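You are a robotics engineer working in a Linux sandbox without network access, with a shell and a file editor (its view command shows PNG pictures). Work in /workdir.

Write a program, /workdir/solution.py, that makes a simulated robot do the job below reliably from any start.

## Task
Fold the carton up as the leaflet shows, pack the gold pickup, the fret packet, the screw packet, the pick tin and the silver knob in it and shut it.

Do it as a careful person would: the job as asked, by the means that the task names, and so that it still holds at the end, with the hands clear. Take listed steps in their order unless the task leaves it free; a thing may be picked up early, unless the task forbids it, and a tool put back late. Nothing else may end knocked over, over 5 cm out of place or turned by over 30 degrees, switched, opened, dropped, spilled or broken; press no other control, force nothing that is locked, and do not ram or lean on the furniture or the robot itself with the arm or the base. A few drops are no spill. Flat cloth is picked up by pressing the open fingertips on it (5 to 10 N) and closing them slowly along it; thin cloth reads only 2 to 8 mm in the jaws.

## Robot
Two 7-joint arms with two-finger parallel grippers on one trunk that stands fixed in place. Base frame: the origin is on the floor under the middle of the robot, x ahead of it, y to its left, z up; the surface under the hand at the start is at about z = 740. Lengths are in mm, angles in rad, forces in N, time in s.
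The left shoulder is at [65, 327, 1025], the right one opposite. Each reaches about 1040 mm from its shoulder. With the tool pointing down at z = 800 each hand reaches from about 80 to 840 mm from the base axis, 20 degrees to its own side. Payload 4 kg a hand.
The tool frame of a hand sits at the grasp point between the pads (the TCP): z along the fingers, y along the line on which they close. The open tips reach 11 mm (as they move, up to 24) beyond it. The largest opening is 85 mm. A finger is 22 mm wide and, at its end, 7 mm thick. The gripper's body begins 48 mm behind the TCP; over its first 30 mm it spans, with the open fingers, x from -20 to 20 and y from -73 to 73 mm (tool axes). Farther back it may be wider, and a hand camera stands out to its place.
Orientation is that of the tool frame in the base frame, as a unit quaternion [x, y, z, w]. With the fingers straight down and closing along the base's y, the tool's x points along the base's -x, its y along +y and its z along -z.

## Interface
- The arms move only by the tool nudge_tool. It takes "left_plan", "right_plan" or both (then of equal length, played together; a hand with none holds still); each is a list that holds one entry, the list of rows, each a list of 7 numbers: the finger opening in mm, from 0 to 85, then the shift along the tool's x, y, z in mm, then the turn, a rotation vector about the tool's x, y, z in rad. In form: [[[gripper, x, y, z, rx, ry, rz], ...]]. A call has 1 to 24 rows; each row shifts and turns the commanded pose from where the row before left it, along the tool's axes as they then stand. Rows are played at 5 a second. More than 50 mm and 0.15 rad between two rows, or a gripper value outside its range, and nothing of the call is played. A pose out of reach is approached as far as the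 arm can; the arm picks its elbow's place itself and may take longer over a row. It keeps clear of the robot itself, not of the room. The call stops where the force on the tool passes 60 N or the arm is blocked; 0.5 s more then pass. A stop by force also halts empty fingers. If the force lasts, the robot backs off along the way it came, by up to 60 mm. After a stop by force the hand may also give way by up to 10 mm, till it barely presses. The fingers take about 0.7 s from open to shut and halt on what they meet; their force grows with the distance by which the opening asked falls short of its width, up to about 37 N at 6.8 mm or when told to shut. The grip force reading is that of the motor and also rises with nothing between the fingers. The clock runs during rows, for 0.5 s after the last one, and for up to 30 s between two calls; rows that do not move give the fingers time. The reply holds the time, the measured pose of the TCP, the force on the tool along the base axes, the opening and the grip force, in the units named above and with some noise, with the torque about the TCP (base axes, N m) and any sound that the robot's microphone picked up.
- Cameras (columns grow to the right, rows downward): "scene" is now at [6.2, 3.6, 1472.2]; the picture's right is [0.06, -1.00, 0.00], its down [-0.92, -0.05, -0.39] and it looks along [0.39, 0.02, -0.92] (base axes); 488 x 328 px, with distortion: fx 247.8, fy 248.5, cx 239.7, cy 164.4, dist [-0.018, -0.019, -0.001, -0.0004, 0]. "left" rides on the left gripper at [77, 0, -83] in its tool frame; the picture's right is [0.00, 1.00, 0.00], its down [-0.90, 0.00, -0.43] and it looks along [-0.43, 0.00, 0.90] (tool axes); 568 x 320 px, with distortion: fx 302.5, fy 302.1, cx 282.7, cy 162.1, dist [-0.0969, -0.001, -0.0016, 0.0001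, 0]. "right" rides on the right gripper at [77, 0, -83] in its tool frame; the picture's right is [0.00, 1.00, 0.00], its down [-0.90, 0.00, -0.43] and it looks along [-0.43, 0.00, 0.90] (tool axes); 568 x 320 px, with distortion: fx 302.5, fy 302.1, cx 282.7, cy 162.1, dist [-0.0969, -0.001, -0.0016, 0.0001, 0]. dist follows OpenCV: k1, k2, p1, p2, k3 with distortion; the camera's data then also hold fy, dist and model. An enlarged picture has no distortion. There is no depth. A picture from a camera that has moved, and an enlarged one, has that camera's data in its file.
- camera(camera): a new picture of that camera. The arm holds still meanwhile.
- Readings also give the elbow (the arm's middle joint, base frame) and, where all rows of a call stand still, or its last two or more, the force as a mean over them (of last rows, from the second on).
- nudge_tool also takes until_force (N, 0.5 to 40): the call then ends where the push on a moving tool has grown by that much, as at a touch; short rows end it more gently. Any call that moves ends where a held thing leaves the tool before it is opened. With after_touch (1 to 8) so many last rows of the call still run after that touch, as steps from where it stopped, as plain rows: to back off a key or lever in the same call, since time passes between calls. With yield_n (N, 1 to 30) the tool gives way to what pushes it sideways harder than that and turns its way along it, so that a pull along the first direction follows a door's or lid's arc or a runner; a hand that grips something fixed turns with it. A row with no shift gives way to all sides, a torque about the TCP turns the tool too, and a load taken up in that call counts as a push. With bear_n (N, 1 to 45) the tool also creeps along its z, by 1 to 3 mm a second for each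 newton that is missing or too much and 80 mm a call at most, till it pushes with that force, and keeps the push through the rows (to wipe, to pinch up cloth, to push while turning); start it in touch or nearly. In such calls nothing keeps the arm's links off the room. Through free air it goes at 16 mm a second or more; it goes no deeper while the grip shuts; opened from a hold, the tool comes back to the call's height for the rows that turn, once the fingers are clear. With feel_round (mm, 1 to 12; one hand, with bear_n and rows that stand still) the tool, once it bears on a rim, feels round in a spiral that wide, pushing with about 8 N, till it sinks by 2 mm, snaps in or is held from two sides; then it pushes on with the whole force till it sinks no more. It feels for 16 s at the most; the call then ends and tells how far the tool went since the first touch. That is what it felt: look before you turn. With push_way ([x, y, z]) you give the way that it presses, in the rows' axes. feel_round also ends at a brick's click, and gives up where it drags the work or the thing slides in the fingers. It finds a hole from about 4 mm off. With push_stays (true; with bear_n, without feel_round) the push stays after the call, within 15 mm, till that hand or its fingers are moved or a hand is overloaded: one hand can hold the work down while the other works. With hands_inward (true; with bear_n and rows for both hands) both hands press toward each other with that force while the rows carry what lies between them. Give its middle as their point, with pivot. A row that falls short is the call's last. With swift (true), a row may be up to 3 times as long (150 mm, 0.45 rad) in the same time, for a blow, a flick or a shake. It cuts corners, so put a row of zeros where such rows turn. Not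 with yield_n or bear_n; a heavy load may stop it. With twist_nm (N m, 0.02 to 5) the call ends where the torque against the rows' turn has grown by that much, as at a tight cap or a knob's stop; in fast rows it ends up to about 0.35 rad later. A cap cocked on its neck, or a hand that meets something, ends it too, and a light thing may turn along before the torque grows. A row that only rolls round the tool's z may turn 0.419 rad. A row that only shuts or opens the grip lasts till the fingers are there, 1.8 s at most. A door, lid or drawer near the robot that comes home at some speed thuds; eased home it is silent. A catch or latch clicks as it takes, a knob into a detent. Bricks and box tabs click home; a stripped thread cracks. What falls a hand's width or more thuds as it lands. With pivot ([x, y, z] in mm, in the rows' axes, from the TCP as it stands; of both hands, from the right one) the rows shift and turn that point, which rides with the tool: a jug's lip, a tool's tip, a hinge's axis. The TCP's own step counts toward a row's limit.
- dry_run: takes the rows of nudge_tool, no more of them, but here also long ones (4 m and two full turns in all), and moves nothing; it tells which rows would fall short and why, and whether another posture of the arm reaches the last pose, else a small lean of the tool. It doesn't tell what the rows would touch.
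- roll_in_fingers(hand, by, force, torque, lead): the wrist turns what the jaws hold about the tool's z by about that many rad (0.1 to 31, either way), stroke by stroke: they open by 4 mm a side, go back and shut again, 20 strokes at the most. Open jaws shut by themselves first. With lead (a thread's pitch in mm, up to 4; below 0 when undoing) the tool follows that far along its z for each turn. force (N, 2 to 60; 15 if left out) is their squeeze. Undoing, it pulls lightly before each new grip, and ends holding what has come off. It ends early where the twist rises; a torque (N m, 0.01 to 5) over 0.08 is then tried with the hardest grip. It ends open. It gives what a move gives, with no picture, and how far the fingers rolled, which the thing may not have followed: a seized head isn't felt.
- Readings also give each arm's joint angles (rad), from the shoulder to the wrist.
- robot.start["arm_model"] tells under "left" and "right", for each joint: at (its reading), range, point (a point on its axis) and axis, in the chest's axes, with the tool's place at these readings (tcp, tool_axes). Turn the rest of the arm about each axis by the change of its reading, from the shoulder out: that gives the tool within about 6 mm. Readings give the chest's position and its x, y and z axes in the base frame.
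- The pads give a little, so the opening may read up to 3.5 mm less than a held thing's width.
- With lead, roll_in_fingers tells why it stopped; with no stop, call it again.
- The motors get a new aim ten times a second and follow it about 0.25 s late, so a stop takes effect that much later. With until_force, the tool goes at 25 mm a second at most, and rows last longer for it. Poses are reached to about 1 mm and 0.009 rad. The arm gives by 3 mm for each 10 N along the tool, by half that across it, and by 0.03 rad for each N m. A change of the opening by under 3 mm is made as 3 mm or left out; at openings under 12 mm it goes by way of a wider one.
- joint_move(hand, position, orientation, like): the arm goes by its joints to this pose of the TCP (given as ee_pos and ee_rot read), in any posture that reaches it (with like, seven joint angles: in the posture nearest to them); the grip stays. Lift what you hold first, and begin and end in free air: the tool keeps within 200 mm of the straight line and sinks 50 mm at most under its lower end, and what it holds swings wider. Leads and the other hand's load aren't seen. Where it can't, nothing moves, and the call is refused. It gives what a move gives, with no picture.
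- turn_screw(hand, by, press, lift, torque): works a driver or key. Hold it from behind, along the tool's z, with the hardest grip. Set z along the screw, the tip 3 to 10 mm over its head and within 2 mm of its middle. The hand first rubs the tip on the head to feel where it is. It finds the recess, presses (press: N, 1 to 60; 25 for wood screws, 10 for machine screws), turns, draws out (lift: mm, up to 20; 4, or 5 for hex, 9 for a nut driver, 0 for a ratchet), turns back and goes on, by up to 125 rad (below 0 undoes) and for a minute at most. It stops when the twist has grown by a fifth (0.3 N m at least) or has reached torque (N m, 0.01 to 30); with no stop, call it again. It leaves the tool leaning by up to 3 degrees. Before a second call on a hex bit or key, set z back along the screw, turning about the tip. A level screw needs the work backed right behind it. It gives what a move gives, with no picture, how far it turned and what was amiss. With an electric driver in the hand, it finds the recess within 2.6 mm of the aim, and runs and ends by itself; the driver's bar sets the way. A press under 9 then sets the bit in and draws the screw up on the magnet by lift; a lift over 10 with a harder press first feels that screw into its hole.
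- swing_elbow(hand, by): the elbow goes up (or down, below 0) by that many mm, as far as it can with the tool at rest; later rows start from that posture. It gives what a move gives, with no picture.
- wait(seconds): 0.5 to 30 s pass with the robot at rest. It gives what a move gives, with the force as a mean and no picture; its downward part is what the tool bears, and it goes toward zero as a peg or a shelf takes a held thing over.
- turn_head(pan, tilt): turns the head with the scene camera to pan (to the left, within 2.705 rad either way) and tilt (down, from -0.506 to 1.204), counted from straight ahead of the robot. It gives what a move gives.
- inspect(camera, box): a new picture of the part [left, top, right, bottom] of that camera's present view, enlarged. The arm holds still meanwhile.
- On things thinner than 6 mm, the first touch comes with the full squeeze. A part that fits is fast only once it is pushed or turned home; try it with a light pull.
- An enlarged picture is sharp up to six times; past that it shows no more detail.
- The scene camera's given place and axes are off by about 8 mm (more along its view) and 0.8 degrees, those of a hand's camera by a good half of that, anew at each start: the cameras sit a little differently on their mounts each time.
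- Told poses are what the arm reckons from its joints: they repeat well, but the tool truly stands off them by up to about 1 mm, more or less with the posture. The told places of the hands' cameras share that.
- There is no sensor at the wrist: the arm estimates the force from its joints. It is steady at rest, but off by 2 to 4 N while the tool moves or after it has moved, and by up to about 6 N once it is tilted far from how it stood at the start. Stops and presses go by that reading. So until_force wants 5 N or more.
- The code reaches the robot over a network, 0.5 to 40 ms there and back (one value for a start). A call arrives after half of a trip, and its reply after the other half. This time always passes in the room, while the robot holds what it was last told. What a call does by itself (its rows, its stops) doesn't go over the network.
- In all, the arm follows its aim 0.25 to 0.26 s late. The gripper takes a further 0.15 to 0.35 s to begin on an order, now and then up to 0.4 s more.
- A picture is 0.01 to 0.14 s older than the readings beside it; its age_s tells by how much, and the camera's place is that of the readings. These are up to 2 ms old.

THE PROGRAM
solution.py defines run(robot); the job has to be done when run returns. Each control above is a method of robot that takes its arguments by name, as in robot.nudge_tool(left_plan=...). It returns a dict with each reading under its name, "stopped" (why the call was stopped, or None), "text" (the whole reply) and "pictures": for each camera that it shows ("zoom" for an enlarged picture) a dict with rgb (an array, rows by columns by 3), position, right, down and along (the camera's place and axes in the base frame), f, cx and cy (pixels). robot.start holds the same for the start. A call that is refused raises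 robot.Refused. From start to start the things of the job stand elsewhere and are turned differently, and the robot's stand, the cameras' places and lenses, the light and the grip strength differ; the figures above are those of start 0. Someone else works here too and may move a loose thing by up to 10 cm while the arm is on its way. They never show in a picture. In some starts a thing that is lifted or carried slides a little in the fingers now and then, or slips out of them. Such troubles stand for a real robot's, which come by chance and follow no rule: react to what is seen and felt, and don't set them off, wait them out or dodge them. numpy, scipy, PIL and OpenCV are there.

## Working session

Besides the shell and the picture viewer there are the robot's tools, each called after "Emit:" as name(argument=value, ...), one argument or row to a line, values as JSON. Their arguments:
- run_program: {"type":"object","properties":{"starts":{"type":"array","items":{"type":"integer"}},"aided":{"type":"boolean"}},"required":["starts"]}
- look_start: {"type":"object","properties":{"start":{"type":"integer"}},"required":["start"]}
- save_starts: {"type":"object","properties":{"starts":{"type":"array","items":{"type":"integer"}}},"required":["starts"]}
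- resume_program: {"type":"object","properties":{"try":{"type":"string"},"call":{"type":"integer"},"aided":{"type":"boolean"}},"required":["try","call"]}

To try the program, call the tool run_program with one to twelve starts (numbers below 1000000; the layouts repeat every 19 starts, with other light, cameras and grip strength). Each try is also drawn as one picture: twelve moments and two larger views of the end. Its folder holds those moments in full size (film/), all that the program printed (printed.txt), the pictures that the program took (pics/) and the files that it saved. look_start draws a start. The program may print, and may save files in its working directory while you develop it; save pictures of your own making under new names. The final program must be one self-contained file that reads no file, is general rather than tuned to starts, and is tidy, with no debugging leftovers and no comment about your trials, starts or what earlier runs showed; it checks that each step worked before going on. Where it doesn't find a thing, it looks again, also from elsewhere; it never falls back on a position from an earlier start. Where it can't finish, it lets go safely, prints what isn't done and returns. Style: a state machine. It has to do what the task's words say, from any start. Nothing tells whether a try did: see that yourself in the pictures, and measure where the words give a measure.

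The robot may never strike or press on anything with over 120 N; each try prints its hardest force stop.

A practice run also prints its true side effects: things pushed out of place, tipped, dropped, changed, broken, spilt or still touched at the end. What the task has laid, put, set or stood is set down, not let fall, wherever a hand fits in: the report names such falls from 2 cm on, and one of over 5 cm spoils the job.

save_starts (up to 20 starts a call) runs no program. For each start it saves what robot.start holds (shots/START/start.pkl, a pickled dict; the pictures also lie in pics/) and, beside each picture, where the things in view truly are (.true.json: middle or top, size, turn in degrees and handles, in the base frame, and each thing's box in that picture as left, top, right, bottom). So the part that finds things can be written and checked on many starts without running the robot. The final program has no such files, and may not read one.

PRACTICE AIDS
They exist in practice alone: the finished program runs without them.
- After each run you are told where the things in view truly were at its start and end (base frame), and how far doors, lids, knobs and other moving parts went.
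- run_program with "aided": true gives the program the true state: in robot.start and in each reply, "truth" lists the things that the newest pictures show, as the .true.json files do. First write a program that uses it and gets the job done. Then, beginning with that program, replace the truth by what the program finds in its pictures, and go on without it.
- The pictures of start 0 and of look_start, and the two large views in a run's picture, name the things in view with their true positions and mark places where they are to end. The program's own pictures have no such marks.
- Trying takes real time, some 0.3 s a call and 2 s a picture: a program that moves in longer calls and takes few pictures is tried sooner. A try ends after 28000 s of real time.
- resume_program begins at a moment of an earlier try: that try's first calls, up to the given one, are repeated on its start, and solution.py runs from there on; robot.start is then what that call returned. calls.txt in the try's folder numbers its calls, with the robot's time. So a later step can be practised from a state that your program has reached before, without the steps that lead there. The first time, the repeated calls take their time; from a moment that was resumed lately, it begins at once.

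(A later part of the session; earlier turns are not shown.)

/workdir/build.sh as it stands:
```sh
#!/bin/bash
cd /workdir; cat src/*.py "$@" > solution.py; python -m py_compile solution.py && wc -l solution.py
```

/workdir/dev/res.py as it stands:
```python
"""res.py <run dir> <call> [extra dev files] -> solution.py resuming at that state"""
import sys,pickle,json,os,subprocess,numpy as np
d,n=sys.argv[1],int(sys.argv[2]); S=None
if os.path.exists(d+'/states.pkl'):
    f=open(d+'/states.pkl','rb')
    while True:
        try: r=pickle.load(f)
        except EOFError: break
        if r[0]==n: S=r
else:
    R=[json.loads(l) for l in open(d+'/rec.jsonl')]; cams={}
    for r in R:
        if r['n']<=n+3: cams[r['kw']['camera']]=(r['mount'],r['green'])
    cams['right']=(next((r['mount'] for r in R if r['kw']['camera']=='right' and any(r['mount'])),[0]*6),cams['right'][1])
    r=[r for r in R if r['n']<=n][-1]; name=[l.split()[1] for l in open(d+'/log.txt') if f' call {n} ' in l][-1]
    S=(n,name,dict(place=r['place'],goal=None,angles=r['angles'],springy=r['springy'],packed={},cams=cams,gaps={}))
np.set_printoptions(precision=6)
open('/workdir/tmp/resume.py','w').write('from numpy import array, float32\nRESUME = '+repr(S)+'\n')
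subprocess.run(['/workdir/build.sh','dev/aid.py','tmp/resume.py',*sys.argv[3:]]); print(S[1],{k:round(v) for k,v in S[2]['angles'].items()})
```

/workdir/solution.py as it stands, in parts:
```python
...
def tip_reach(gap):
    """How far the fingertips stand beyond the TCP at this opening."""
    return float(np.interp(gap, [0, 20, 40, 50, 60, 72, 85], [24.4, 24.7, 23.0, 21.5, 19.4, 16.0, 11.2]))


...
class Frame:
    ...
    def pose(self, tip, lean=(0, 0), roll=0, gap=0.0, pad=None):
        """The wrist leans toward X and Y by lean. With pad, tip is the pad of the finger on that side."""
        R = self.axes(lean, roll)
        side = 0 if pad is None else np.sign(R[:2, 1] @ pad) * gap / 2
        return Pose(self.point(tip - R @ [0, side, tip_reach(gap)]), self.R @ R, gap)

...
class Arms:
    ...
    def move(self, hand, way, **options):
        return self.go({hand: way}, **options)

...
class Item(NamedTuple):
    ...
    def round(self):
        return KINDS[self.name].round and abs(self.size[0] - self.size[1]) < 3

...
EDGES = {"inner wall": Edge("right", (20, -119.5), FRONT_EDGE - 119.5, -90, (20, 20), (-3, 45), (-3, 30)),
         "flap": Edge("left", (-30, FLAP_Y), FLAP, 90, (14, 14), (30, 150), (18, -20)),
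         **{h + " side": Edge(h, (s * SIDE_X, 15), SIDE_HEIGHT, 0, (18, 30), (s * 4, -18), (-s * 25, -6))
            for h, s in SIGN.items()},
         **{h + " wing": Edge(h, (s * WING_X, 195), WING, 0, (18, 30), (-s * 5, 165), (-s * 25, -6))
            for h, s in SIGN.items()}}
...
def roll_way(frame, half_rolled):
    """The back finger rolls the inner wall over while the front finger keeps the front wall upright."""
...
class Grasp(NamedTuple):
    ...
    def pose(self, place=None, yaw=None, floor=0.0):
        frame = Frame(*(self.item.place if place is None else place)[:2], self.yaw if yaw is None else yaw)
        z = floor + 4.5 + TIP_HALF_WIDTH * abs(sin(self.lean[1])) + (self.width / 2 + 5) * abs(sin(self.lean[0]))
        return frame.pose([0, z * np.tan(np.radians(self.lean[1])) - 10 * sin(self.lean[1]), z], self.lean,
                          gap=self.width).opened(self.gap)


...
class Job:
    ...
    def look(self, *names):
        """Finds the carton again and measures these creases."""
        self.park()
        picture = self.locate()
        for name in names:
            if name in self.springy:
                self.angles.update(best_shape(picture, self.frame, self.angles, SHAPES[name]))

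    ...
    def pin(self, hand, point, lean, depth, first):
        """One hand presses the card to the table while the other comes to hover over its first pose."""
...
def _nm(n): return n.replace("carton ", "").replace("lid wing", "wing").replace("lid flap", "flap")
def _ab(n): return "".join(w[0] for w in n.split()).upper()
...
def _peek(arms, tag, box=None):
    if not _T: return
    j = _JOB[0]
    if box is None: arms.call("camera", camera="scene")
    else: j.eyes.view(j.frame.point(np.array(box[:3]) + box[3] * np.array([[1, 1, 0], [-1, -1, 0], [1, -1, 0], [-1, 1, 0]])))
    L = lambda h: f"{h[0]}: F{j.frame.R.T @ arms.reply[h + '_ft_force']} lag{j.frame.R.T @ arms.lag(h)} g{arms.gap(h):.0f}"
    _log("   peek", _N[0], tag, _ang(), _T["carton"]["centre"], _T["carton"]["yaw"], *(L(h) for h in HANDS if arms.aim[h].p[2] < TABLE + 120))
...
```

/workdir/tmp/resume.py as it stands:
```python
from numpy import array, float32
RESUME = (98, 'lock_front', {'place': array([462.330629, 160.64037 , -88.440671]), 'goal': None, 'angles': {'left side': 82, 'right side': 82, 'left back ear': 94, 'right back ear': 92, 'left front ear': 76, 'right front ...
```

Emit:
run_program(
  starts=[125,129,144,152,154,157,161,163,167],
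  aided=true,
)

```text
start 125: the program ran to its end; ended at 650 s after 303 calls; force stops 1, the hardest at 60 N; side effects: none; picture: runs/064_start125/film.png
truly, at the start (base frame, mm): carton middle [431.0, 157.0, 741.0], turned -57.0 degrees; gold pickup middle [485.0, -200.0, 751.0], turned 147.0 degrees; carton inside top [433.0, 158.0, 743.0], turned -57.0 degrees; fret packet middle [347.0, -183.0, 749.0], turned -162.0 degrees; screw packet middle [368.0, -115.0, 750.0], turned -85.0 degrees; pick tin middle [469.0, -96.0, 748.0], turned 103.0 degrees; silver knob middle [494.0, -30.0, 750.0], turned -160.0 degrees; carton lid middle [583.0, 255.0, 741.0], turned to -0.0 degrees (shut 90.0, open 0.0); carton back wall middle [509.0, 207.0, 741.0], turned to -0.0 degrees (shut 90.0, open 0.0); carton left lid wing middle [523.0, 353.0, 741.0], turned to 0.0 degrees (shut 90.0, open 0.0); carton left back ear middle [441.0, 312.0, 741.0], turned to 0.0 degrees (shut 90.0, open 0.0); carton lid flap middle [653.0, 300.0, 741.0], turned to 0.0 degrees (shut 90.0, open 0.0); thumbwheel post middle [440.0, -394.0, 760.0], turned -90.0 degrees; carton right lid wing middle [647.0, 160.0, 741.0], turned to 0.0 degrees (shut 90.0, open 0.0); carton right back ear middle [576.0, 102.0, 741.0], turned to 0.0 degrees (shut 90.0, open 0.0); amber volume knob middle [370.0, -375.0, 748.0], turned -90.0 degrees
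truly, at the end (base frame, mm): carton middle [383.0, 217.0, 741.0], turned -86.0 degrees; carton inside top [385.0, 217.0, 743.0], turned -86.0 degrees; screw packet middle [362.0, 161.0, 753.0], turned 4.0 degrees; pick tin middle [414.0, 163.0, 751.0], turned 122.0 degrees; silver knob middle [346.0, 267.0, 753.0], turned -140.0 degrees; carton left lid wing middle [381.0, 313.0, 771.0], turned to 94.4 degrees (shut 90.0, open 0.0); carton left side middle [377.0, 319.0, 765.0], turned to 89.1 degrees (shut 90.0, open 0.0); carton left back ear middle [444.0, 296.0, 765.0], turned to 90.6 degrees (shut 90.0, open 0.0); carton right side middle [390.0, 115.0, 765.0], turned to 89.1 degrees (shut 90.0, open 0.0); carton right lid wing middle [393.0, 122.0, 771.0], turned to 94.9 degrees (shut 90.0, open 0.0); carton lid middle [390.0, 217.0, 789.0], turned to 92.3 degrees (shut 90.0, open 0.0); carton right front ear middle [322.0, 140.0, 765.0], turned to 89.6 degrees (shut 90.0, open 0.0); carton wall top middle [317.0, 213.0, 789.0], turned to 85.5 degrees (shut 90.0, open 0.0); carton right back ear middle [453.0, 146.0, 765.0], turned to 90.5 degrees (shut 90.0, open 0.0); carton back wall middle [453.0, 221.0, 765.0], turned to 87.4 degrees (shut 90.0, open 0.0); carton lid flap middle [326.0, 213.0, 770.0], turned to 87.2 degrees (shut 90.0, open 0.0)
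truly, parts that move: carton lid turns from 90 (shut) to 0 (open) degrees: -0 at the start, -1.3 to 92.3 on the way, 92.3 at the end; carton back wall turns from 90 (shut) to 0 (open) degrees: -0 at the start, -0.1 to 90.7 on the way, 87.4 at the end; carton left lid wing turns from 90 (shut) to 0 (open) degrees: 0 at the start, 0 to 162.3 on the way, 94.4 at the end; carton left back ear turns from 90 (shut) to 0 (open) degrees: 0 at the start, -27.9 to 163.7 on the way, 90.6 at the end; carton lid flap turns from 90 (shut) to 0 (open) degrees: 0 at the start, 0 to 105 on the way, 87.2 at the end; carton right lid wing turns from 90 (shut) to 0 (open) degrees: 0 at the start, 0 to 158.7 on the way, 94.9 at the end; carton right back ear turns from 90 (shut) to 0 (open) degrees: 0 at the start, -17.5 to 161 on the way, 90.5 at the end; carton front wall turns from 90 (shut) to 0 (open) degrees: -0 at the start, -0.1 to 96.5 on the way, 89.4 at the end
lock_front: stopped in row 24 (right hand): the force on the tool passed its limit at 60 N (the readings are from after the stop)
845s LBE=91 LW=94 LS=89 L=92 RBE=90 RFE=90 RW=95 RS=89 WT=86 {'calibrating the cameras': 1, 'rolling the front wall': 1}

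start 129: the program ran to its end; ended at 625 s after 294 calls; force stops 0; side effects: none; picture: runs/064_start129/film.png
truly, at the start (base frame, mm): carton middle [513.0, 245.0, 742.0], turned -61.0 degrees; gold pickup middle [465.0, -81.0, 751.0], turned 35.0 degrees; carton inside top [514.0, 246.0, 743.0], turned -61.0 degrees; fret packet middle [347.0, -82.0, 749.0], turned -91.0 degrees; screw packet middle [339.0, 6.0, 750.0], turned -176.0 degrees; pick tin middle [406.0, -3.0, 748.0], turned 93.0 degrees; silver knob middle [459.0, -200.0, 750.0], turned -52.0 degrees; carton left side middle [451.0, 354.0, 742.0], turned to -0.0 degrees (shut 90.0, open 0.0); carton left front ear middle [369.0, 308.0, 742.0], turned to -0.0 degrees (shut 90.0, open 0.0); carton front wall middle [432.0, 200.0, 742.0], turned to -0.0 degrees (shut 90.0, open 0.0); carton wall top middle [408.0, 187.0, 742.0], turned to 0.0 degrees (shut 90.0, open 0.0); carton left back ear middle [532.0, 399.0, 741.0], turned to 0.0 degrees (shut 90.0, open 0.0); carton back wall middle [593.0, 291.0, 741.0], turned to 0.0 degrees (shut 90.0, open 0.0); carton inner wall middle [385.0, 174.0, 741.0], turned to 0.0 degrees (shut 90.0, open 0.0); amber volume knob middle [420.0, -325.0, 748.0], turned -90.0 degrees; carton right side middle [574.0, 136.0, 742.0], turned to 0.0 degrees (shut 90.0, open 0.0)
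truly, at the end (base frame, mm): carton middle [396.0, 180.0, 741.0], turned -90.0 degrees; gold pickup middle [411.0, 238.0, 754.0], turned 90.0 degrees; carton inside top [398.0, 180.0, 743.0], turned -90.0 degrees; fret packet middle [406.0, 184.0, 752.0], turned 1.0 degrees; screw packet middle [371.0, 125.0, 753.0], turned -180.0 degrees; pick tin middle [423.0, 125.0, 751.0], turned 108.0 degrees; carton left lid wing middle [400.0, 276.0, 771.0], turned to 94.3 degrees (shut 90.0, open 0.0); carton left side middle [396.0, 282.0, 765.0], turned to 89.3 degrees (shut 90.0, open 0.0); carton right lid wing middle [401.0, 85.0, 771.0], turned to 95.0 degrees (shut 90.0, open 0.0); carton right side middle [397.0, 78.0, 765.0], turned to 89.1 degrees (shut 90.0, open 0.0); carton left back ear middle [460.0, 256.0, 765.0], turned to 93.2 degrees (shut 90.0, open 0.0); carton left front ear middle [330.0, 253.0, 765.0], turned to 89.6 degrees (shut 90.0, open 0.0); carton right back ear middle [461.0, 105.0, 765.0], turned to 93.2 degrees (shut 90.0, open 0.0); carton right front ear middle [331.0, 107.0, 765.0], turned to 89.6 degrees (shut 90.0, open 0.0); carton lid middle [403.0, 180.0, 789.0], turned to 92.1 degrees (shut 90.0, open 0.0); carton wall top middle [330.0, 180.0, 789.0], turned to 88.6 degrees (shut 90.0, open 0.0)
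truly, parts that move: carton left side turns from 90 (shut) to 0 (open) degrees: -0 at the start, -0 to 144.8 on the way, 89.3 at the end; carton left front ear turns from 90 (shut) to 0 (open) degrees: -0 at the start, -24.3 to 144.2 on the way, 89.6 at the end; carton front wall turns from 90 (shut) to 0 (open) degrees: -0 at the start, -0.1 to 90.5 on the way, 89.4 at the end; carton wall top turns from 90 (shut) to 0 (open) degrees: 0 at the start, 0 to 97.2 on the way, 88.6 at the end; carton left back ear turns from 90 (shut) to 0 (open) degrees: 0 at the start, -24.3 to 161.6 on the way, 93.2 at the end; carton back wall turns from 90 (shut) to 0 (open) degrees: 0 at the start, -0.1 to 90.7 on the way, 89.7 at the end; carton inner wall turns from 90 (shut) to 0 (open) degrees: 0 at the start, 0 to 106.7 on the way, 90.5 at the end; carton right side turns from 90 (shut) to 0 (open) degrees: 0 at the start, 0 to 142.7 on the way, 89.1 at the end
843s LBE=93 LFE=90 LW=94 LS=89 L=92 RBE=93 RFE=90 RW=95 RS=89 {'calibrating the cameras': 1}

start 144: the program ran to its end; ended at 639 s after 304 calls; force stops 0; side effects: none; picture: runs/064_start144/film.png
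truly, at the start (base frame, mm): carton middle [431.0, 157.0, 741.0], turned -57.0 degrees; gold pickup middle [485.0, -200.0, 751.0], turned 147.0 degrees; carton inside top [433.0, 158.0, 743.0], turned -57.0 degrees; fret packet middle [347.0, -183.0, 749.0], turned -162.0 degrees; screw packet middle [368.0, -115.0, 750.0], turned -85.0 degrees; pick tin middle [469.0, -96.0, 748.0], turned 103.0 degrees; silver knob middle [494.0, -30.0, 750.0], turned -160.0 degrees; carton back wall middle [509.0, 207.0, 741.0], turned to -0.0 degrees (shut 90.0, open 0.0); carton lid middle [583.0, 255.0, 741.0], turned to -0.0 degrees (shut 90.0, open 0.0); carton left lid wing middle [523.0, 353.0, 741.0], turned to 0.0 degrees (shut 90.0, open 0.0); carton right lid wing middle [647.0, 160.0, 741.0], turned to 0.0 degrees (shut 90.0, open 0.0); carton left back ear middle [441.0, 312.0, 741.0], turned to 0.0 degrees (shut 90.0, open 0.0); carton right back ear middle [576.0, 102.0, 741.0], turned to 0.0 degrees (shut 90.0, open 0.0); carton lid flap middle [653.0, 300.0, 741.0], turned to 0.0 degrees (shut 90.0, open 0.0); carton left side middle [364.0, 262.0, 741.0], turned to 0.0 degrees (shut 90.0, open 0.0); carton right side middle [499.0, 52.0, 741.0], turned to 0.0 degrees (shut 90.0, open 0.0)
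truly, at the end (base frame, mm): carton middle [389.0, 224.0, 741.0], turned -86.0 degrees; carton inside top [391.0, 225.0, 743.0], turned -86.0 degrees; pick tin middle [420.0, 171.0, 751.0], turned 122.0 degrees; silver knob middle [353.0, 274.0, 753.0], turned -127.0 degrees; carton left lid wing middle [387.0, 320.0, 771.0], turned to 94.1 degrees (shut 90.0, open 0.0); carton left side middle [383.0, 326.0, 765.0], turned to 89.1 degrees (shut 90.0, open 0.0); carton left back ear middle [450.0, 304.0, 765.0], turned to 89.4 degrees (shut 90.0, open 0.0); carton right side middle [396.0, 123.0, 765.0], turned to 89.1 degrees (shut 90.0, open 0.0); carton right lid wing middle [399.0, 130.0, 771.0], turned to 96.4 degrees (shut 90.0, open 0.0); carton lid middle [396.0, 225.0, 789.0], turned to 92.4 degrees (shut 90.0, open 0.0); carton wall top middle [323.0, 220.0, 789.0], turned to 84.8 degrees (shut 90.0, open 0.0); carton right front ear middle [328.0, 148.0, 765.0], turned to 89.6 degrees (shut 90.0, open 0.0); carton right back ear middle [460.0, 153.0, 765.0], turned to 89.4 degrees (shut 90.0, open 0.0); carton back wall middle [459.0, 229.0, 765.0], turned to 87.3 degrees (shut 90.0, open 0.0); carton lid flap middle [331.0, 221.0, 770.0], turned to 87.1 degrees (shut 90.0, open 0.0); carton inner wall middle [327.0, 220.0, 766.0], turned to 94.3 degrees (shut 90.0, open 0.0)
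truly, parts that move: carton back wall turns from 90 (shut) to 0 (open) degrees: -0 at the start, -0.1 to 90.7 on the way, 87.3 at the end; carton lid turns from 90 (shut) to 0 (open) degrees: -0 at the start, -1.3 to 92.4 on the way, 92.4 at the end; carton left lid wing turns from 90 (shut) to 0 (open) degrees: 0 at the start, 0 to 162.8 on the way, 94.1 at the end; carton right lid wing turns from 90 (shut) to 0 (open) degrees: 0 at the start, 0 to 162.2 on the way, 96.4 at the end; carton left back ear turns from 90 (shut) to 0 (open) degrees: 0 at the start, -27.9 to 163.6 on the way, 89.4 at the end; carton right back ear turns from 90 (shut) to 0 (open) degrees: 0 at the start, -19.8 to 161.4 on the way, 89.4 at the end; carton lid flap turns from 90 (shut) to 0 (open) degrees: 0 at the start, 0 to 105.7 on the way, 87.1 at the end; carton left side turns from 90 (shut) to 0 (open) degrees: 0 at the start, 0 to 146.5 on the way, 89.1 at the end
842s LBE=89 LW=94 LS=89 L=92 RBE=89 RFE=90 RW=96 RS=89 WT=85 {'calibrating the cameras': 1}

start 152: the program ran to its end; ended at 730 s after 341 calls; force stops 0; side effects: none; picture: runs/064_start152/film.png
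truly, at the start (base frame, mm): carton middle [385.0, 260.0, 741.0], turned -110.0 degrees; gold pickup middle [607.0, -21.0, 751.0], turned 160.0 degrees; carton inside top [387.0, 259.0, 743.0], turned -110.0 degrees; fret packet middle [343.0, -54.0, 749.0], turned -101.0 degrees; screw packet middle [458.0, -96.0, 750.0], turned 148.0 degrees; pick tin middle [441.0, 31.0, 748.0], turned -151.0 degrees; silver knob middle [373.0, 57.0, 750.0], turned -70.0 degrees; amber volume knob middle [420.0, -225.0, 748.0], turned -90.0 degrees; thumbwheel post middle [490.0, -244.0, 760.0], turned -90.0 degrees; carton left back ear middle [515.0, 345.0, 741.0], turned to 0.0 degrees (shut 90.0, open 0.0); carton left side middle [428.0, 377.0, 741.0], turned to 0.0 degrees (shut 90.0, open 0.0); thumbwheel post middle [490.0, -288.0, 760.0], turned -90.0 degrees; black tone knob middle [420.0, -281.0, 748.0], turned -90.0 degrees; carton left lid wing middle [597.0, 304.0, 741.0], turned to 0.0 degrees (shut 90.0, open 0.0); knurled switch nut middle [350.0, -270.0, 743.0], turned -90.0 degrees; carton back wall middle [472.0, 228.0, 741.0], turned to -0.0 degrees (shut 90.0, open 0.0)
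truly, at the end (base frame, mm): carton middle [392.0, 194.0, 741.0], turned -86.0 degrees; gold pickup middle [402.0, 253.0, 754.0], turned -85.0 degrees; carton inside top [394.0, 194.0, 743.0], turned -86.0 degrees; pick tin middle [424.0, 139.0, 751.0], turned -132.0 degrees; silver knob middle [354.0, 242.0, 753.0], turned -50.0 degrees; carton left lid wing middle [389.0, 289.0, 771.0], turned to 94.3 degrees (shut 90.0, open 0.0); carton left side middle [384.0, 295.0, 765.0], turned to 89.1 degrees (shut 90.0, open 0.0); carton left back ear middle [452.0, 274.0, 765.0], turned to 89.6 degrees (shut 90.0, open 0.0); carton right lid wing middle [404.0, 99.0, 771.0], turned to 94.9 degrees (shut 90.0, open 0.0); carton right side middle [400.0, 92.0, 765.0], turned to 89.1 degrees (shut 90.0, open 0.0); amber volume knob middle [420.0, -225.0, 748.0], turned -90.0 degrees; carton right front ear middle [332.0, 116.0, 765.0], turned to 89.6 degrees (shut 90.0, open 0.0); carton right back ear middle [464.0, 124.0, 765.0], turned to 89.6 degrees (shut 90.0, open 0.0); thumbwheel post middle [490.0, -244.0, 760.0], turned -90.0 degrees; carton lid middle [399.0, 194.0, 789.0], turned to 92.1 degrees (shut 90.0, open 0.0); knurled switch nut middle [350.0, -270.0, 743.0], turned -90.0 degrees
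truly, parts that move: carton left back ear turns from 90 (shut) to 0 (open) degrees: 0 at the start, -27.3 to 162.7 on the way, 89.6 at the end; carton left side turns from 90 (shut) to 0 (open) degrees: 0 at the start, 0 to 145.9 on the way, 89.1 at the end; carton left lid wing turns from 90 (shut) to 0 (open) degrees: 0 at the start, 0 to 165.3 on the way, 94.3 at the end; carton back wall turns from 90 (shut) to 0 (open) degrees: -0 at the start, -0.1 to 90.7 on the way, 87.8 at the end; carton left front ear turns from 90 (shut) to 0 (open) degrees: -0 at the start, -27.3 to 143.5 on the way, 89.6 at the end; carton inner wall turns from 90 (shut) to 0 (open) degrees: -0 at the start, -0 to 109.7 on the way, 93.8 at the end; carton wall top turns from 90 (shut) to 0 (open) degrees: -0 at the start, -0 to 87.4 on the way, 85.3 at the end; carton front wall turns from 90 (shut) to 0 (open) degrees: -0 at the start, -0.1 to 94.4 on the way, 89.4 at the end
933s LBE=90 LW=94 LS=89 L=92 RBE=90 RW=95 RS=89 {'calibrating the cameras': 1, 'taking the pick tin': 1, 'taking the silver knob': 1, 'raising the front wall': 1}

start 154: the program ran to its end; ended at 680 s after 318 calls; force stops 0; side effects: none; picture: runs/064_start154/film.png
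truly, at the start (base frame, mm): carton middle [456.0, 233.0, 741.0], turned -109.0 degrees; gold pickup middle [430.0, -17.0, 751.0], turned 126.0 degrees; carton inside top [457.0, 232.0, 743.0], turned -109.0 degrees; fret packet middle [524.0, -113.0, 749.0], turned 138.0 degrees; screw packet middle [408.0, -131.0, 750.0], turned -11.0 degrees; pick tin middle [524.0, -31.0, 748.0], turned -155.0 degrees; silver knob middle [319.0, -71.0, 750.0], turned 30.0 degrees; carton back wall middle [543.0, 203.0, 741.0], turned to -0.0 degrees (shut 90.0, open 0.0); carton left side middle [496.0, 351.0, 741.0], turned to 0.0 degrees (shut 90.0, open 0.0); carton front wall middle [368.0, 263.0, 741.0], turned to -0.0 degrees (shut 90.0, open 0.0); carton left back ear middle [583.0, 321.0, 741.0], turned to 0.0 degrees (shut 90.0, open 0.0); carton right side middle [415.0, 114.0, 741.0], turned to 0.0 degrees (shut 90.0, open 0.0); carton wall top middle [342.0, 272.0, 741.0], turned to -0.0 degrees (shut 90.0, open 0.0); carton lid middle [626.0, 174.0, 741.0], turned to -0.0 degrees (shut 90.0, open 0.0); carton right back ear middle [502.0, 85.0, 741.0], turned to 0.0 degrees (shut 90.0, open 0.0); carton left front ear middle [406.0, 382.0, 741.0], turned to -0.0 degrees (shut 90.0, open 0.0)
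truly, at the end (base frame, mm): carton middle [385.0, 181.0, 741.0], turned -87.0 degrees; gold pickup middle [399.0, 240.0, 754.0], turned -87.0 degrees; carton inside top [387.0, 181.0, 743.0], turned -87.0 degrees; fret packet middle [396.0, 185.0, 752.0], turned -177.0 degrees; screw packet middle [363.0, 124.0, 753.0], turned 3.0 degrees; pick tin middle [416.0, 126.0, 751.0], turned -138.0 degrees; carton left lid wing middle [384.0, 277.0, 772.0], turned to 94.4 degrees (shut 90.0, open 0.0); carton left side middle [380.0, 282.0, 765.0], turned to 89.7 degrees (shut 90.0, open 0.0); carton right lid wing middle [394.0, 86.0, 772.0], turned to 95.3 degrees (shut 90.0, open 0.0); carton right side middle [390.0, 79.0, 765.0], turned to 89.1 degrees (shut 90.0, open 0.0); carton left back ear middle [446.0, 259.0, 765.0], turned to 90.9 degrees (shut 90.0, open 0.0); carton left front ear middle [316.0, 250.0, 765.0], turned to 89.6 degrees (shut 90.0, open 0.0); carton right front ear middle [323.0, 105.0, 765.0], turned to 89.6 degrees (shut 90.0, open 0.0); carton right back ear middle [454.0, 109.0, 765.0], turned to 90.7 degrees (shut 90.0, open 0.0); carton lid middle [392.0, 181.0, 789.0], turned to 91.9 degrees (shut 90.0, open 0.0); amber volume knob middle [370.0, -275.0, 748.0], turned -90.0 degrees
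truly, parts that move: carton back wall turns from 90 (shut) to 0 (open) degrees: -0 at the start, -0.1 to 90.7 on the way, 87.4 at the end; carton left side turns from 90 (shut) to 0 (open) degrees: 0 at the start, 0 to 146.5 on the way, 89.7 at the end; carton front wall turns from 90 (shut) to 0 (open) degrees: -0 at the start, -0.1 to 90.5 on the way, 89.4 at the end; carton left back ear turns from 90 (shut) to 0 (open) degrees: 0 at the start, -27.9 to 162.1 on the way, 90.9 at the end; carton right side turns from 90 (shut) to 0 (open) degrees: 0 at the start, -0.1 to 142.7 on the way, 89.1 at the end; carton wall top turns from 90 (shut) to 0 (open) degrees: -0 at the start, -0 to 97.4 on the way, 89.1 at the end; carton lid turns from 90 (shut) to 0 (open) degrees: -0 at the start, -1.4 to 91.9 on the way, 91.9 at the end; carton right back ear turns from 90 (shut) to 0 (open) degrees: 0 at the start, -18.5 to 162.1 on the way, 90.7 at the end
884s LBE=91 LFE=90 LW=94 LS=90 L=92 RBE=91 RFE=90 RW=95 RS=89 {'calibrating the cameras': 1, 'taking the gold pickup': 1}

start 157: the program ran to its end; ended at 773 s after 367 calls; force stops 0; side effects: none; picture: runs/064_start157/film.png
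truly, at the start (base frame, mm): carton middle [376.0, 245.0, 741.0], turned -118.0 degrees; gold pickup middle [333.0, 66.0, 751.0], turned -107.0 degrees; carton inside top [378.0, 244.0, 743.0], turned -118.0 degrees; fret packet middle [429.0, 9.0, 749.0], turned 30.0 degrees; screw packet middle [511.0, -142.0, 750.0], turned -62.0 degrees; pick tin middle [386.0, -67.0, 748.0], turned 120.0 degrees; silver knob middle [494.0, -22.0, 750.0], turned 71.0 degrees; carton left back ear middle [516.0, 313.0, 741.0], turned to 0.0 degrees (shut 90.0, open 0.0); carton left side middle [434.0, 356.0, 741.0], turned to 0.0 degrees (shut 90.0, open 0.0); carton left lid wing middle [592.0, 262.0, 741.0], turned to 0.0 degrees (shut 90.0, open 0.0); carton back wall middle [459.0, 202.0, 741.0], turned to -0.0 degrees (shut 90.0, open 0.0); carton lid middle [536.0, 161.0, 741.0], turned to -0.0 degrees (shut 90.0, open 0.0); carton left front ear middle [350.0, 400.0, 741.0], turned to -0.0 degrees (shut 90.0, open 0.0); carton right lid wing middle [485.0, 59.0, 741.0], turned to 0.0 degrees (shut 90.0, open 0.0); thumbwheel post middle [440.0, -294.0, 760.0], turned -90.0 degrees; amber volume knob middle [370.0, -275.0, 748.0], turned -90.0 degrees
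truly, at the end (base frame, mm): carton middle [389.0, 216.0, 741.0], turned -86.0 degrees; carton inside top [391.0, 216.0, 743.0], turned -86.0 degrees; fret packet middle [400.0, 218.0, 752.0], turned -176.0 degrees; screw packet middle [368.0, 157.0, 753.0], turned 4.0 degrees; silver knob middle [350.0, 263.0, 753.0], turned 90.0 degrees; carton left lid wing middle [387.0, 311.0, 771.0], turned to 94.8 degrees (shut 90.0, open 0.0); carton left side middle [382.0, 317.0, 765.0], turned to 89.1 degrees (shut 90.0, open 0.0); carton left back ear middle [450.0, 295.0, 765.0], turned to 90.3 degrees (shut 90.0, open 0.0); carton right side middle [396.0, 114.0, 765.0], turned to 89.1 degrees (shut 90.0, open 0.0); carton right lid wing middle [400.0, 120.0, 771.0], turned to 93.9 degrees (shut 90.0, open 0.0); carton lid middle [396.0, 216.0, 789.0], turned to 91.9 degrees (shut 90.0, open 0.0); carton right front ear middle [328.0, 139.0, 765.0], turned to 89.6 degrees (shut 90.0, open 0.0); amber volume knob middle [370.0, -275.0, 748.0], turned -90.0 degrees; carton wall top middle [323.0, 211.0, 789.0], turned to 85.5 degrees (shut 90.0, open 0.0); carton right back ear middle [460.0, 145.0, 765.0], turned to 90.1 degrees (shut 90.0, open 0.0); carton back wall middle [459.0, 220.0, 765.0], turned to 87.6 degrees (shut 90.0, open 0.0)
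truly, parts that move: carton left back ear turns from 90 (shut) to 0 (open) degrees: 0 at the start, -27.9 to 163.4 on the way, 90.3 at the end; carton left side turns from 90 (shut) to 0 (open) degrees: 0 at the start, 0 to 146.4 on the way, 89.1 at the end; carton left lid wing turns from 90 (shut) to 0 (open) degrees: 0 at the start, 0 to 160.2 on the way, 94.8 at the end; carton back wall turns from 90 (shut) to 0 (open) degrees: -0 at the start, -0.1 to 90.7 on the way, 87.6 at the end; carton lid turns from 90 (shut) to 0 (open) degrees: -0 at the start, -1.3 to 91.9 on the way, 91.9 at the end; carton left front ear turns from 90 (shut) to 0 (open) degrees: -0 at the start, -27.9 to 148.7 on the way, 89.6 at the end; carton right lid wing turns from 90 (shut) to 0 (open) degrees: 0 at the start, 0 to 157.6 on the way, 93.9 at the end; carton right back ear turns from 90 (shut) to 0 (open) degrees: 0 at the start, -18.1 to 162.8 on the way, 90.1 at the end
1010s LBE=90 LW=95 LS=89 L=92 RBE=90 RW=94 RS=89 WT=86 {'calibrating the cameras': 1, 'taking the gold pickup': 1, 'taking the fret packet': 1}

start 161: the program ran to its end; ended at 611 s after 287 calls; force stops 0; side effects: none; picture: runs/064_start161/film.png
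truly, at the start (base frame, mm): carton middle [400.0, 131.0, 741.0], turned -69.0 degrees; gold pickup middle [499.0, -292.0, 751.0], turned 4.0 degrees; carton inside top [402.0, 132.0, 743.0], turned -69.0 degrees; fret packet middle [347.0, -146.0, 749.0], turned -157.0 degrees; screw packet middle [484.0, -117.0, 750.0], turned -26.0 degrees; pick tin middle [348.0, -243.0, 748.0], turned 36.0 degrees; silver knob middle [512.0, -184.0, 750.0], turned -5.0 degrees; thumbwheel post middle [440.0, -394.0, 760.0], turned -90.0 degrees; amber volume knob middle [370.0, -375.0, 748.0], turned -90.0 degrees; thumbwheel post middle [440.0, -438.0, 760.0], turned -90.0 degrees; black tone knob middle [370.0, -431.0, 748.0], turned -90.0 degrees; knurled gold stud middle [440.0, -482.0, 756.0], turned -90.0 degrees; saddle bridge middle [510.0, -460.0, 746.0], turned 0.0 degrees; carton right side middle [445.0, 15.0, 741.0], turned to 0.0 degrees (shut 90.0, open 0.0); carton back wall middle [487.0, 165.0, 741.0], turned to -0.0 degrees (shut 90.0, open 0.0); carton right back ear middle [531.0, 48.0, 741.0], turned to 0.0 degrees (shut 90.0, open 0.0)
truly, at the end (base frame, mm): carton middle [397.0, 169.0, 741.0], turned -87.0 degrees; gold pickup middle [410.0, 228.0, 754.0], turned 94.0 degrees; carton inside top [399.0, 169.0, 743.0], turned -87.0 degrees; fret packet middle [407.0, 172.0, 752.0], turned 4.0 degrees; screw packet middle [377.0, 112.0, 753.0], turned 3.0 degrees; pick tin middle [429.0, 115.0, 751.0], turned 55.0 degrees; silver knob middle [361.0, 218.0, 753.0], turned 14.0 degrees; carton left lid wing middle [396.0, 265.0, 771.0], turned to 94.7 degrees (shut 90.0, open 0.0); carton left side middle [392.0, 271.0, 765.0], turned to 89.1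 degrees (shut 90.0, open 0.0); carton right side middle [403.0, 67.0, 765.0], turned to 89.1 degrees (shut 90.0, open 0.0); carton right lid wing middle [407.0, 75.0, 771.0], turned to 96.9 degrees (shut 90.0, open 0.0); carton left back ear middle [459.0, 248.0, 765.0], turned to 90.5 degrees (shut 90.0, open 0.0); carton right front ear middle [336.0, 93.0, 765.0], turned to 89.6 degrees (shut 90.0, open 0.0); carton right back ear middle [467.0, 97.0, 765.0], turned to 90.3 degrees (shut 90.0, open 0.0); carton lid middle [405.0, 169.0, 789.0], turned to 92.2 degrees (shut 90.0, open 0.0); carton wall top middle [332.0, 165.0, 789.0], turned to 87.5 degrees (shut 90.0, open 0.0)
truly, parts that move: carton right side turns from 90 (shut) to 0 (open) degrees: 0 at the start, 0 to 144.2 on the way, 89.1 at the end; carton back wall turns from 90 (shut) to 0 (open) degrees: -0 at the start, -0.1 to 90.7 on the way, 87.5 at the end; carton right back ear turns from 90 (shut) to 0 (open) degrees: 0 at the start, -22.7 to 162.4 on the way, 90.3 at the end; carton front wall turns from 90 (shut) to 0 (open) degrees: -0 at the start, -0.1 to 95.1 on the way, 89.4 at the end; carton wall top turns from 90 (shut) to 0 (open) degrees: -0 at the start, -0 to 89.2 on the way, 87.5 at the end; carton inner wall turns from 90 (shut) to 0 (open) degrees: -0 at the start, -0 to 108.9 on the way, 91.6 at the end; carton right front ear turns from 90 (shut) to 0 (open) degrees: -0 at the start, -22.7 to 152 on the way, 89.6 at the end; carton left side turns from 90 (shut) to 0 (open) degrees: 0 at the start, 0 to 146.5 on the way, 89.1 at the end
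826s LBE=90 LW=95 LS=89 L=92 RBE=90 RFE=90 RW=97 RS=89 WT=88 {'calibrating the cameras': 1}

start 163: the program ran to its end; ended at 634 s after 302 calls; force stops 0; side effects: none; picture: runs/064_start163/film.png
truly, at the start (base frame, mm): carton middle [431.0, 157.0, 741.0], turned -57.0 degrees; gold pickup middle [485.0, -200.0, 751.0], turned 147.0 degrees; carton inside top [433.0, 158.0, 743.0], turned -57.0 degrees; fret packet middle [347.0, -183.0, 749.0], turned -162.0 degrees; screw packet middle [368.0, -115.0, 750.0], turned -85.0 degrees; pick tin middle [469.0, -96.0, 748.0], turned 103.0 degrees; silver knob middle [494.0, -30.0, 750.0], turned -160.0 degrees; thumbwheel post middle [440.0, -394.0, 760.0], turned -90.0 degrees; thumbwheel post middle [440.0, -438.0, 760.0], turned -90.0 degrees; saddle bridge middle [510.0, -460.0, 746.0], turned 0.0 degrees; amber volume knob middle [370.0, -375.0, 748.0], turned -90.0 degrees; gold tailpiece middle [562.0, -460.0, 747.0], turned 0.0 degrees; knurled gold stud middle [440.0, -482.0, 756.0], turned -90.0 degrees; black tone knob middle [370.0, -431.0, 748.0], turned -90.0 degrees; carton back wall middle [509.0, 207.0, 741.0], turned to -0.0 degrees (shut 90.0, open 0.0); carton lid middle [583.0, 255.0, 741.0], turned to -0.0 degrees (shut 90.0, open 0.0)
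truly, at the end (base frame, mm): carton middle [389.0, 218.0, 741.0], turned -90.0 degrees; gold pickup middle [407.0, 276.0, 754.0], turned -90.0 degrees; carton inside top [391.0, 218.0, 743.0], turned -90.0 degrees; screw packet middle [364.0, 163.0, 753.0], turned 0.0 degrees; pick tin middle [417.0, 163.0, 751.0], turned 117.0 degrees; silver knob middle [357.0, 270.0, 753.0], turned -143.0 degrees; carton left lid wing middle [393.0, 314.0, 771.0], turned to 93.9 degrees (shut 90.0, open 0.0); carton left side middle [389.0, 320.0, 765.0], turned to 89.1 degrees (shut 90.0, open 0.0); carton left back ear middle [453.0, 294.0, 765.0], turned to 94.1 degrees (shut 90.0, open 0.0); carton right side middle [389.0, 116.0, 765.0], turned to 89.1 degrees (shut 90.0, open 0.0); carton right lid wing middle [393.0, 123.0, 771.0], turned to 95.5 degrees (shut 90.0, open 0.0); carton lid middle [396.0, 218.0, 789.0], turned to 91.7 degrees (shut 90.0, open 0.0); carton wall top middle [323.0, 218.0, 789.0], turned to 85.6 degrees (shut 90.0, open 0.0); carton right back ear middle [453.0, 143.0, 765.0], turned to 94.4 degrees (shut 90.0, open 0.0); carton right front ear middle [324.0, 145.0, 765.0], turned to 89.6 degrees (shut 90.0, open 0.0); carton lid flap middle [331.0, 218.0, 770.0], turned to 88.0 degrees (shut 90.0, open 0.0)
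truly, parts that move: carton back wall turns from 90 (shut) to 0 (open) degrees: -0 at the start, -0.1 to 90.7 on the way, 88.1 at the end; carton lid turns from 90 (shut) to 0 (open) degrees: -0 at the start, -1.3 to 91.7 on the way, 91.7 at the end; carton front wall turns from 90 (shut) to 0 (open) degrees: -0 at the start, -0.1 to 95.3 on the way, 89.4 at the end; carton wall top turns from 90 (shut) to 0 (open) degrees: -0 at the start, -0 to 89.4 on the way, 85.6 at the end; carton inner wall turns from 90 (shut) to 0 (open) degrees: 0 at the start, 0 to 110.3 on the way, 93.5 at the end; carton right front ear turns from 90 (shut) to 0 (open) degrees: -0 at the start, -18 to 150.4 on the way, 89.6 at the end; carton left front ear turns from 90 (shut) to 0 (open) degrees: -0 at the start, -27.9 to 152.9 on the way, 89.6 at the end; carton right side turns from 90 (shut) to 0 (open) degrees: 0 at the start, 0 to 142.5 on the way, 89.1 at the end
pack: the screw packet isn't in the jaws
838s LBE=94 LW=94 LS=89 L=92 RBE=94 RFE=90 RW=96 RS=89 WT=86 {'calibrating the cameras': 1, 'taking the screw packet': 1}

start 167: the program ran to its end; ended at 380 s after 155 calls; force stops 0; side effects: none; picture: runs/064_start167/film.png
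truly, at the start (base frame, mm): carton middle [513.0, 245.0, 742.0], turned -61.0 degrees; gold pickup middle [465.0, -81.0, 751.0], turned 35.0 degrees; carton inside top [514.0, 246.0, 743.0], turned -61.0 degrees; fret packet middle [347.0, -82.0, 749.0], turned -91.0 degrees; screw packet middle [339.0, 6.0, 750.0], turned -176.0 degrees; pick tin middle [406.0, -3.0, 748.0], turned 93.0 degrees; silver knob middle [459.0, -200.0, 750.0], turned -52.0 degrees; carton front wall middle [432.0, 200.0, 742.0], turned to -0.0 degrees (shut 90.0, open 0.0); carton wall top middle [408.0, 187.0, 742.0], turned to 0.0 degrees (shut 90.0, open 0.0); carton back wall middle [593.0, 291.0, 741.0], turned to 0.0 degrees (shut 90.0, open 0.0); carton left side middle [451.0, 355.0, 742.0], turned to -0.0 degrees (shut 90.0, open 0.0); carton inner wall middle [385.0, 174.0, 741.0], turned to 0.0 degrees (shut 90.0, open 0.0); carton right side middle [574.0, 136.0, 742.0], turned to 0.0 degrees (shut 90.0, open 0.0); carton left front ear middle [368.0, 308.0, 742.0], turned to -0.0 degrees (shut 90.0, open 0.0); carton right front ear middle [491.0, 90.0, 742.0], turned to -0.0 degrees (shut 90.0, open 0.0); thumbwheel post middle [490.0, -344.0, 760.0], turned -90.0 degrees
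truly, at the end (base frame, mm): carton middle [521.0, 215.0, 741.0], turned -91.0 degrees; gold pickup middle [465.0, -81.0, 751.0], turned 35.0 degrees; carton inside top [522.0, 214.0, 743.0], turned -91.0 degrees; fret packet middle [347.0, -82.0, 749.0], turned -91.0 degrees; screw packet middle [339.0, 6.0, 750.0], turned -176.0 degrees; pick tin middle [406.0, -3.0, 748.0], turned 93.0 degrees; silver knob middle [459.0, -200.0, 750.0], turned -52.0 degrees; carton left side middle [522.0, 318.0, 765.0], turned to 85.1 degrees (shut 90.0, open 0.0); carton left front ear middle [453.0, 290.0, 767.0], turned to 83.3 degrees (shut 90.0, open 0.0); carton right side middle [519.0, 111.0, 765.0], turned to 85.1 degrees (shut 90.0, open 0.0); carton inner wall middle [434.0, 216.0, 803.0], turned to 53.0 degrees (shut 90.0, open 0.0); carton left back ear middle [586.0, 291.0, 767.0], turned to 94.3 degrees (shut 90.0, open 0.0); carton right front ear middle [451.0, 141.0, 767.0], turned to 83.3 degrees (shut 90.0, open 0.0); carton wall top middle [421.0, 216.0, 781.0], turned to 22.7 degrees (shut 90.0, open 0.0); carton front wall middle [437.0, 216.0, 760.0], turned to 50.6 degrees (shut 90.0, open 0.0); carton right back ear middle [583.0, 136.0, 767.0], turned to 95.2 degrees (shut 90.0, open 0.0)
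truly, parts that move: carton front wall turns from 90 (shut) to 0 (open) degrees: -0 at the start, -0.1 to 94.6 on the way, 50.6 at the end; carton wall top turns from 90 (shut) to 0 (open) degrees: 0 at the start, 0 to 49 on the way, 22.7 at the end; carton back wall turns from 90 (shut) to 0 (open) degrees: 0 at the start, 0 to 0.3 on the way, 0.1 at the end; carton left side turns from 90 (shut) to 0 (open) degrees: -0 at the start, -0 to 144.6 on the way, 85.1 at the end; carton inner wall turns from 90 (shut) to 0 (open) degrees: 0 at the start, 0 to 103.2 on the way, 53 at the end; carton right side turns from 90 (shut) to 0 (open) degrees: 0 at the start, 0 to 143.8 on the way, 85.1 at the end; carton left front ear turns from 90 (shut) to 0 (open) degrees: -0 at the start, -23.8 to 148.3 on the way, 83.3 at the end; carton right front ear turns from 90 (shut) to 0 (open) degrees: -0 at the start, -21.7 to 153.1 on the way, 83.3 at the end
lock_front: the inner wall hasn't rolled in
lock_front: the inner wall hasn't rolled in
lock_front: the inner wall hasn't rolled in
lock_front: the inner wall hasn't rolled in
lock_front: the inner wall hasn't rolled in
lock_front: the inner wall hasn't rolled in
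Gave up: rolling the front wall failed 6 times. Not done: lock_front, place_box, crease_lid, raise_lid, pack, check_packing, shut.
504s FW=51 IW=53 LBE=94 LFE=83 LS=85 RBE=95 RFE=83 RS=85 WT=23 {'calibrating the cameras': 1, 'rolling the front wall': 6, 'recovering in lock_front': 5}
```

```bash
cd /workdir; for r in runs/064_*; do echo "#### $r"; grep -E "BAD|HITCH|   >|TWISTED|rolled" $r/log.txt | grep -v "click" | cut -c1-200 | head -8; done
```

```text
#### runs/064_start125
   HITCH stopped in row 24 (right hand): the force on the tool passed its limit at 60 N (the readings are from after the stop)
   rolled 112 24.1 [ 1.5  2.  12.8]
#### runs/064_start129
   rolled 106 22.4 [3.  1.1 4.1]
#### runs/064_start144
   rolled 103 23.2 [1.2 2.8 9.8]
#### runs/064_start152
   TWISTED 54 left [ 62. -24.  62. 110.  22.  83. 145.]
   TWISTED 66 left [ 62. -24.  62. 110.  22.  83. 145.]
   TWISTED 83 left [117. -38. 102. 105.  39.  72. 154.]
   TWISTED 95 left [116. -40.  99. 105.  42.  74. 151.]
   TWISTED 107 left [117. -35. 105. 105.  37.  69. 157.]
   TWISTED 112 left [116. -37. 103. 105.  38.  70. 155.]
      RS 86/78 BAD
   rolled 163 20.8 [1.9 0.5 4.5]
#### runs/064_start154
   TWISTED 39 left [ 61. -24.  62. 109.  21.  82. 146.]
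   TWISTED 50 left [ 61. -23.  63. 109.  20.  82. 147.]
   TWISTED 67 left [116. -37. 102. 106.  39.  71. 154.]
   TWISTED 79 left [115. -39.  98. 106.  41.  73. 152.]
   TWISTED 91 left [116. -35. 104. 106.  37.  69. 156.]
   TWISTED 96 left [116. -36. 103. 106.  38.  70. 155.]
      LS 72/80 BAD
   rolled 138 22.1 [0.9 1.8 5.7]
#### runs/064_start157
   TWISTED 45 right [ 65. -27.  62. 110.  23.  84. 142.]
   TWISTED 57 left [ 59. -23.  62. 109.  20.  82. 148.]
   TWISTED 68 left [ 62. -24.  63. 109.  21.  83. 146.]
   TWISTED 79 left [ 60. -23.  62. 109.  20.  82. 148.]
   TWISTED 90 left [ 60. -23.  62. 110.  21.  82. 147.]
   TWISTED 107 left [112. -40. 101. 103.  41.  73. 158.]
   TWISTED 119 left [112. -40. 102. 102.  41.  73. 159.]
   TWISTED 131 left [112. -39. 104. 102.  39.  72. 160.]
#### runs/064_start161
   rolled 104 21.6 [0.3 1.6 3.5]
#### runs/064_start163
   rolled 96 22.8 [1.4 1.6 4.1]
   HITCH the screw packet isn't in the jaws
   TWISTED 218 right [ 52. -18.  60. 109.  16.  80. 155.]
#### runs/064_start167
   rolled 103 24.8 [ 2.   3.1 18.2]
   HITCH the inner wall hasn't rolled in
   rolled 112 28.6 [ 8.1  2.1 18.9]
   HITCH the inner wall hasn't rolled in
   HITCH the inner wall hasn't rolled in
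      FW 54/51 WT 55/21 IW 10/53 BAD
   rolled 129 26.5 [10.5  2.  19. ]
   HITCH the inner wall hasn't rolled in
```

```bash
cd /workdir; grep -A3 -m1 "== lock_front" runs/064_start167/log.txt | cut -c1-200; N=$(grep -m1 "== lock_front" runs/064_start167/log.txt | awk '{print $4}'); echo $N; cat > tmp/x.py <<'E'
def _ang(): return " ".join(f"{_ab(_nm(n))}={t['now']:.0f}" for n, t in sorted(_seen.items()) if abs(t.get("now", 0)) > 1.5 and "back" not in n)
def _main(j, state):
    j.look("front wall")
    frame, arms, edge = j.frame, j.arms, EDGES["inner wall"]
    way = roll_way(frame, False)
    j.pin("left", edge.pin, edge.pin_lean, 14, way[0])
    arms.move("right", way[:2])
    B = (-40, -70, 30, 70)
    arms.move("right", way[2:10], step=12); _peek(arms, "a", B)
    for k in range(10, 20, 2):
        arms.move("right", way[k:k+2], step=12); _peek(arms, k, B)
    for y, z in ((-52, 38), (-50, 30), (-48.5, 20), (-48.5, 14), (-48.5, 9)):
        arms.move("right", [frame.pose([40, y, z], (0, 0), -90, 22, (0, 1))] * 2, step=12); _peek(arms, z, B)
E
python dev/res.py runs/064_start167 $N tmp/x.py; python - <<'E'
import sys; sys.path.insert(0,'/workdir'); import os; os.chdir('/workdir/tmp')
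import solution as S, numpy as np
for p in S.roll_way(S.HOME,False)[::2]:
    t=p.p+p.R[:,2]*S.tip_reach(p.gap); print(round(p.gap), (t+p.R[:,1]*p.gap/2-[0,0,740])[1:], (t-p.R[:,1]*p.gap/2-[0,0,740])[1:])
E
```

```text
== lock_front call 98 t=229
   post 98 [-63  43 -79 100  43  75 154] [ 32  26  -3  89   2  64 145] 
   fit [498.3 212.6 -90.5] share 0.97 err [-0.7 -3.4  0.5] tilt 0 | FW=51 IW=7 LBE=94 LFE=78 LS=78 RBE=95 RFE=78 RS=78 WT=24
      FW 51/51 WT 27/24 IW 6/7 
98
1904 solution.py
lock_front {'left side': 84, 'right side': 82, 'left back ear': 94, 'right back ear': 94, 'left front ear': 76, 'right front ear': 80, 'front wall': 51, 'wall top': 27, 'inner wall': 6}
50 [-145.  115.] [-193.3  102.1]
50 [-115.9   74.2] [-161.2   53. ]
50 [-92.   83.4] [-137.3   62.2]
50 [-66.3  83.9] [-111.6   62.7]
50 [-47.   77.2] [-92.3  56.1]
44 [-30.7  65.2] [-71.   46.4]
46 [-28.2  54.7] [-71.   37.4]
44 [-29.4  45.5] [-71.  32.]
37 [-34.7  37.1] [-71.   29.3]
29 [-42.2  31.8] [-71.   28.8]
22 [-48.5  20. ] [-70.5  20. ]
22 [-48.5   9. ] [-70.5   9. ]
```

Emit:
resume_program(
  try="064_start167",
  call=98,
  aided=true,
)

```text
start 167: the program ran to its end; ended at 253 s after 28 calls; force stops 0; side effects: spares is still touched; spares inner is still touched; picture: runs/065_start167/film.png
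truly, at the start (base frame, mm): carton middle [513.0, 245.0, 742.0], turned -61.0 degrees; gold pickup middle [465.0, -81.0, 751.0], turned 35.0 degrees; carton inside top [514.0, 246.0, 743.0], turned -61.0 degrees; fret packet middle [347.0, -82.0, 749.0], turned -91.0 degrees; screw packet middle [339.0, 6.0, 750.0], turned -176.0 degrees; pick tin middle [406.0, -3.0, 748.0], turned 93.0 degrees; silver knob middle [459.0, -200.0, 750.0], turned -52.0 degrees; carton front wall middle [432.0, 200.0, 742.0], turned to -0.0 degrees (shut 90.0, open 0.0); carton wall top middle [408.0, 187.0, 742.0], turned to 0.0 degrees (shut 90.0, open 0.0); carton back wall middle [593.0, 291.0, 741.0], turned to 0.0 degrees (shut 90.0, open 0.0); carton left side middle [451.0, 355.0, 742.0], turned to -0.0 degrees (shut 90.0, open 0.0); carton inner wall middle [385.0, 174.0, 741.0], turned to 0.0 degrees (shut 90.0, open 0.0); carton right side middle [574.0, 136.0, 742.0], turned to 0.0 degrees (shut 90.0, open 0.0); carton left front ear middle [368.0, 308.0, 742.0], turned to -0.0 degrees (shut 90.0, open 0.0); carton right front ear middle [491.0, 90.0, 742.0], turned to -0.0 degrees (shut 90.0, open 0.0); thumbwheel post middle [490.0, -344.0, 760.0], turned -90.0 degrees
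truly, at the end (base frame, mm): carton middle [500.0, 216.0, 741.0], turned -91.0 degrees; gold pickup middle [465.0, -81.0, 751.0], turned 35.0 degrees; carton inside top [502.0, 216.0, 743.0], turned -91.0 degrees; fret packet middle [347.0, -82.0, 749.0], turned -91.0 degrees; screw packet middle [339.0, 6.0, 750.0], turned -176.0 degrees; pick tin middle [406.0, -3.0, 748.0], turned 93.0 degrees; carton right front ear middle [433.0, 143.0, 767.0], turned to 89.6 degrees (shut 90.0, open 0.0); carton inner wall middle [443.0, 217.0, 771.0], turned to 115.4 degrees (shut 90.0, open 0.0); carton wall top middle [433.0, 217.0, 791.0], turned to 46.1 degrees (shut 90.0, open 0.0); carton front wall middle [431.0, 217.0, 765.0], turned to 89.6 degrees (shut 90.0, open 0.0); carton back wall middle [593.0, 214.0, 741.0], turned to 0.2 degrees (shut 90.0, open 0.0); carton left back ear middle [565.0, 291.0, 766.0], turned to 94.5 degrees (shut 90.0, open 0.0); carton right back ear middle [562.0, 138.0, 766.0], turned to 95.4 degrees (shut 90.0, open 0.0); carton right side middle [498.0, 113.0, 765.0], turned to 87.0 degrees (shut 90.0, open 0.0); carton left side middle [502.0, 318.0, 765.0], turned to 87.0 degrees (shut 90.0, open 0.0); carton left front ear middle [436.0, 290.0, 767.0], turned to 89.6 degrees (shut 90.0, open 0.0)
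truly, parts that move: carton front wall turns from 90 (shut) to 0 (open) degrees: -0 at the start, -0.1 to 94.6 on the way, 89.6 at the end; carton wall top turns from 90 (shut) to 0 (open) degrees: 0 at the start, 0 to 47.7 on the way, 46.1 at the end; carton back wall turns from 90 (shut) to 0 (open) degrees: 0 at the start, 0 to 0.2 on the way, 0.2 at the end; carton left side turns from 90 (shut) to 0 (open) degrees: -0 at the start, -0 to 144.6 on the way, 87 at the end; carton inner wall turns from 90 (shut) to 0 (open) degrees: 0 at the start, 0 to 115.4 on the way, 115.4 at the end; carton right side turns from 90 (shut) to 0 (open) degrees: 0 at the start, 0 to 143.8 on the way, 87 at the end; carton left front ear turns from 90 (shut) to 0 (open) degrees: -0 at the start, -23.8 to 148.3 on the way, 89.6 at the end; carton right front ear turns from 90 (shut) to 0 (open) degrees: -0 at the start, -21.7 to 153.1 on the way, 89.6 at the end
72s FW=90 IW=115 LS=87 RFE=90 RS=87 WT=46 {}
```

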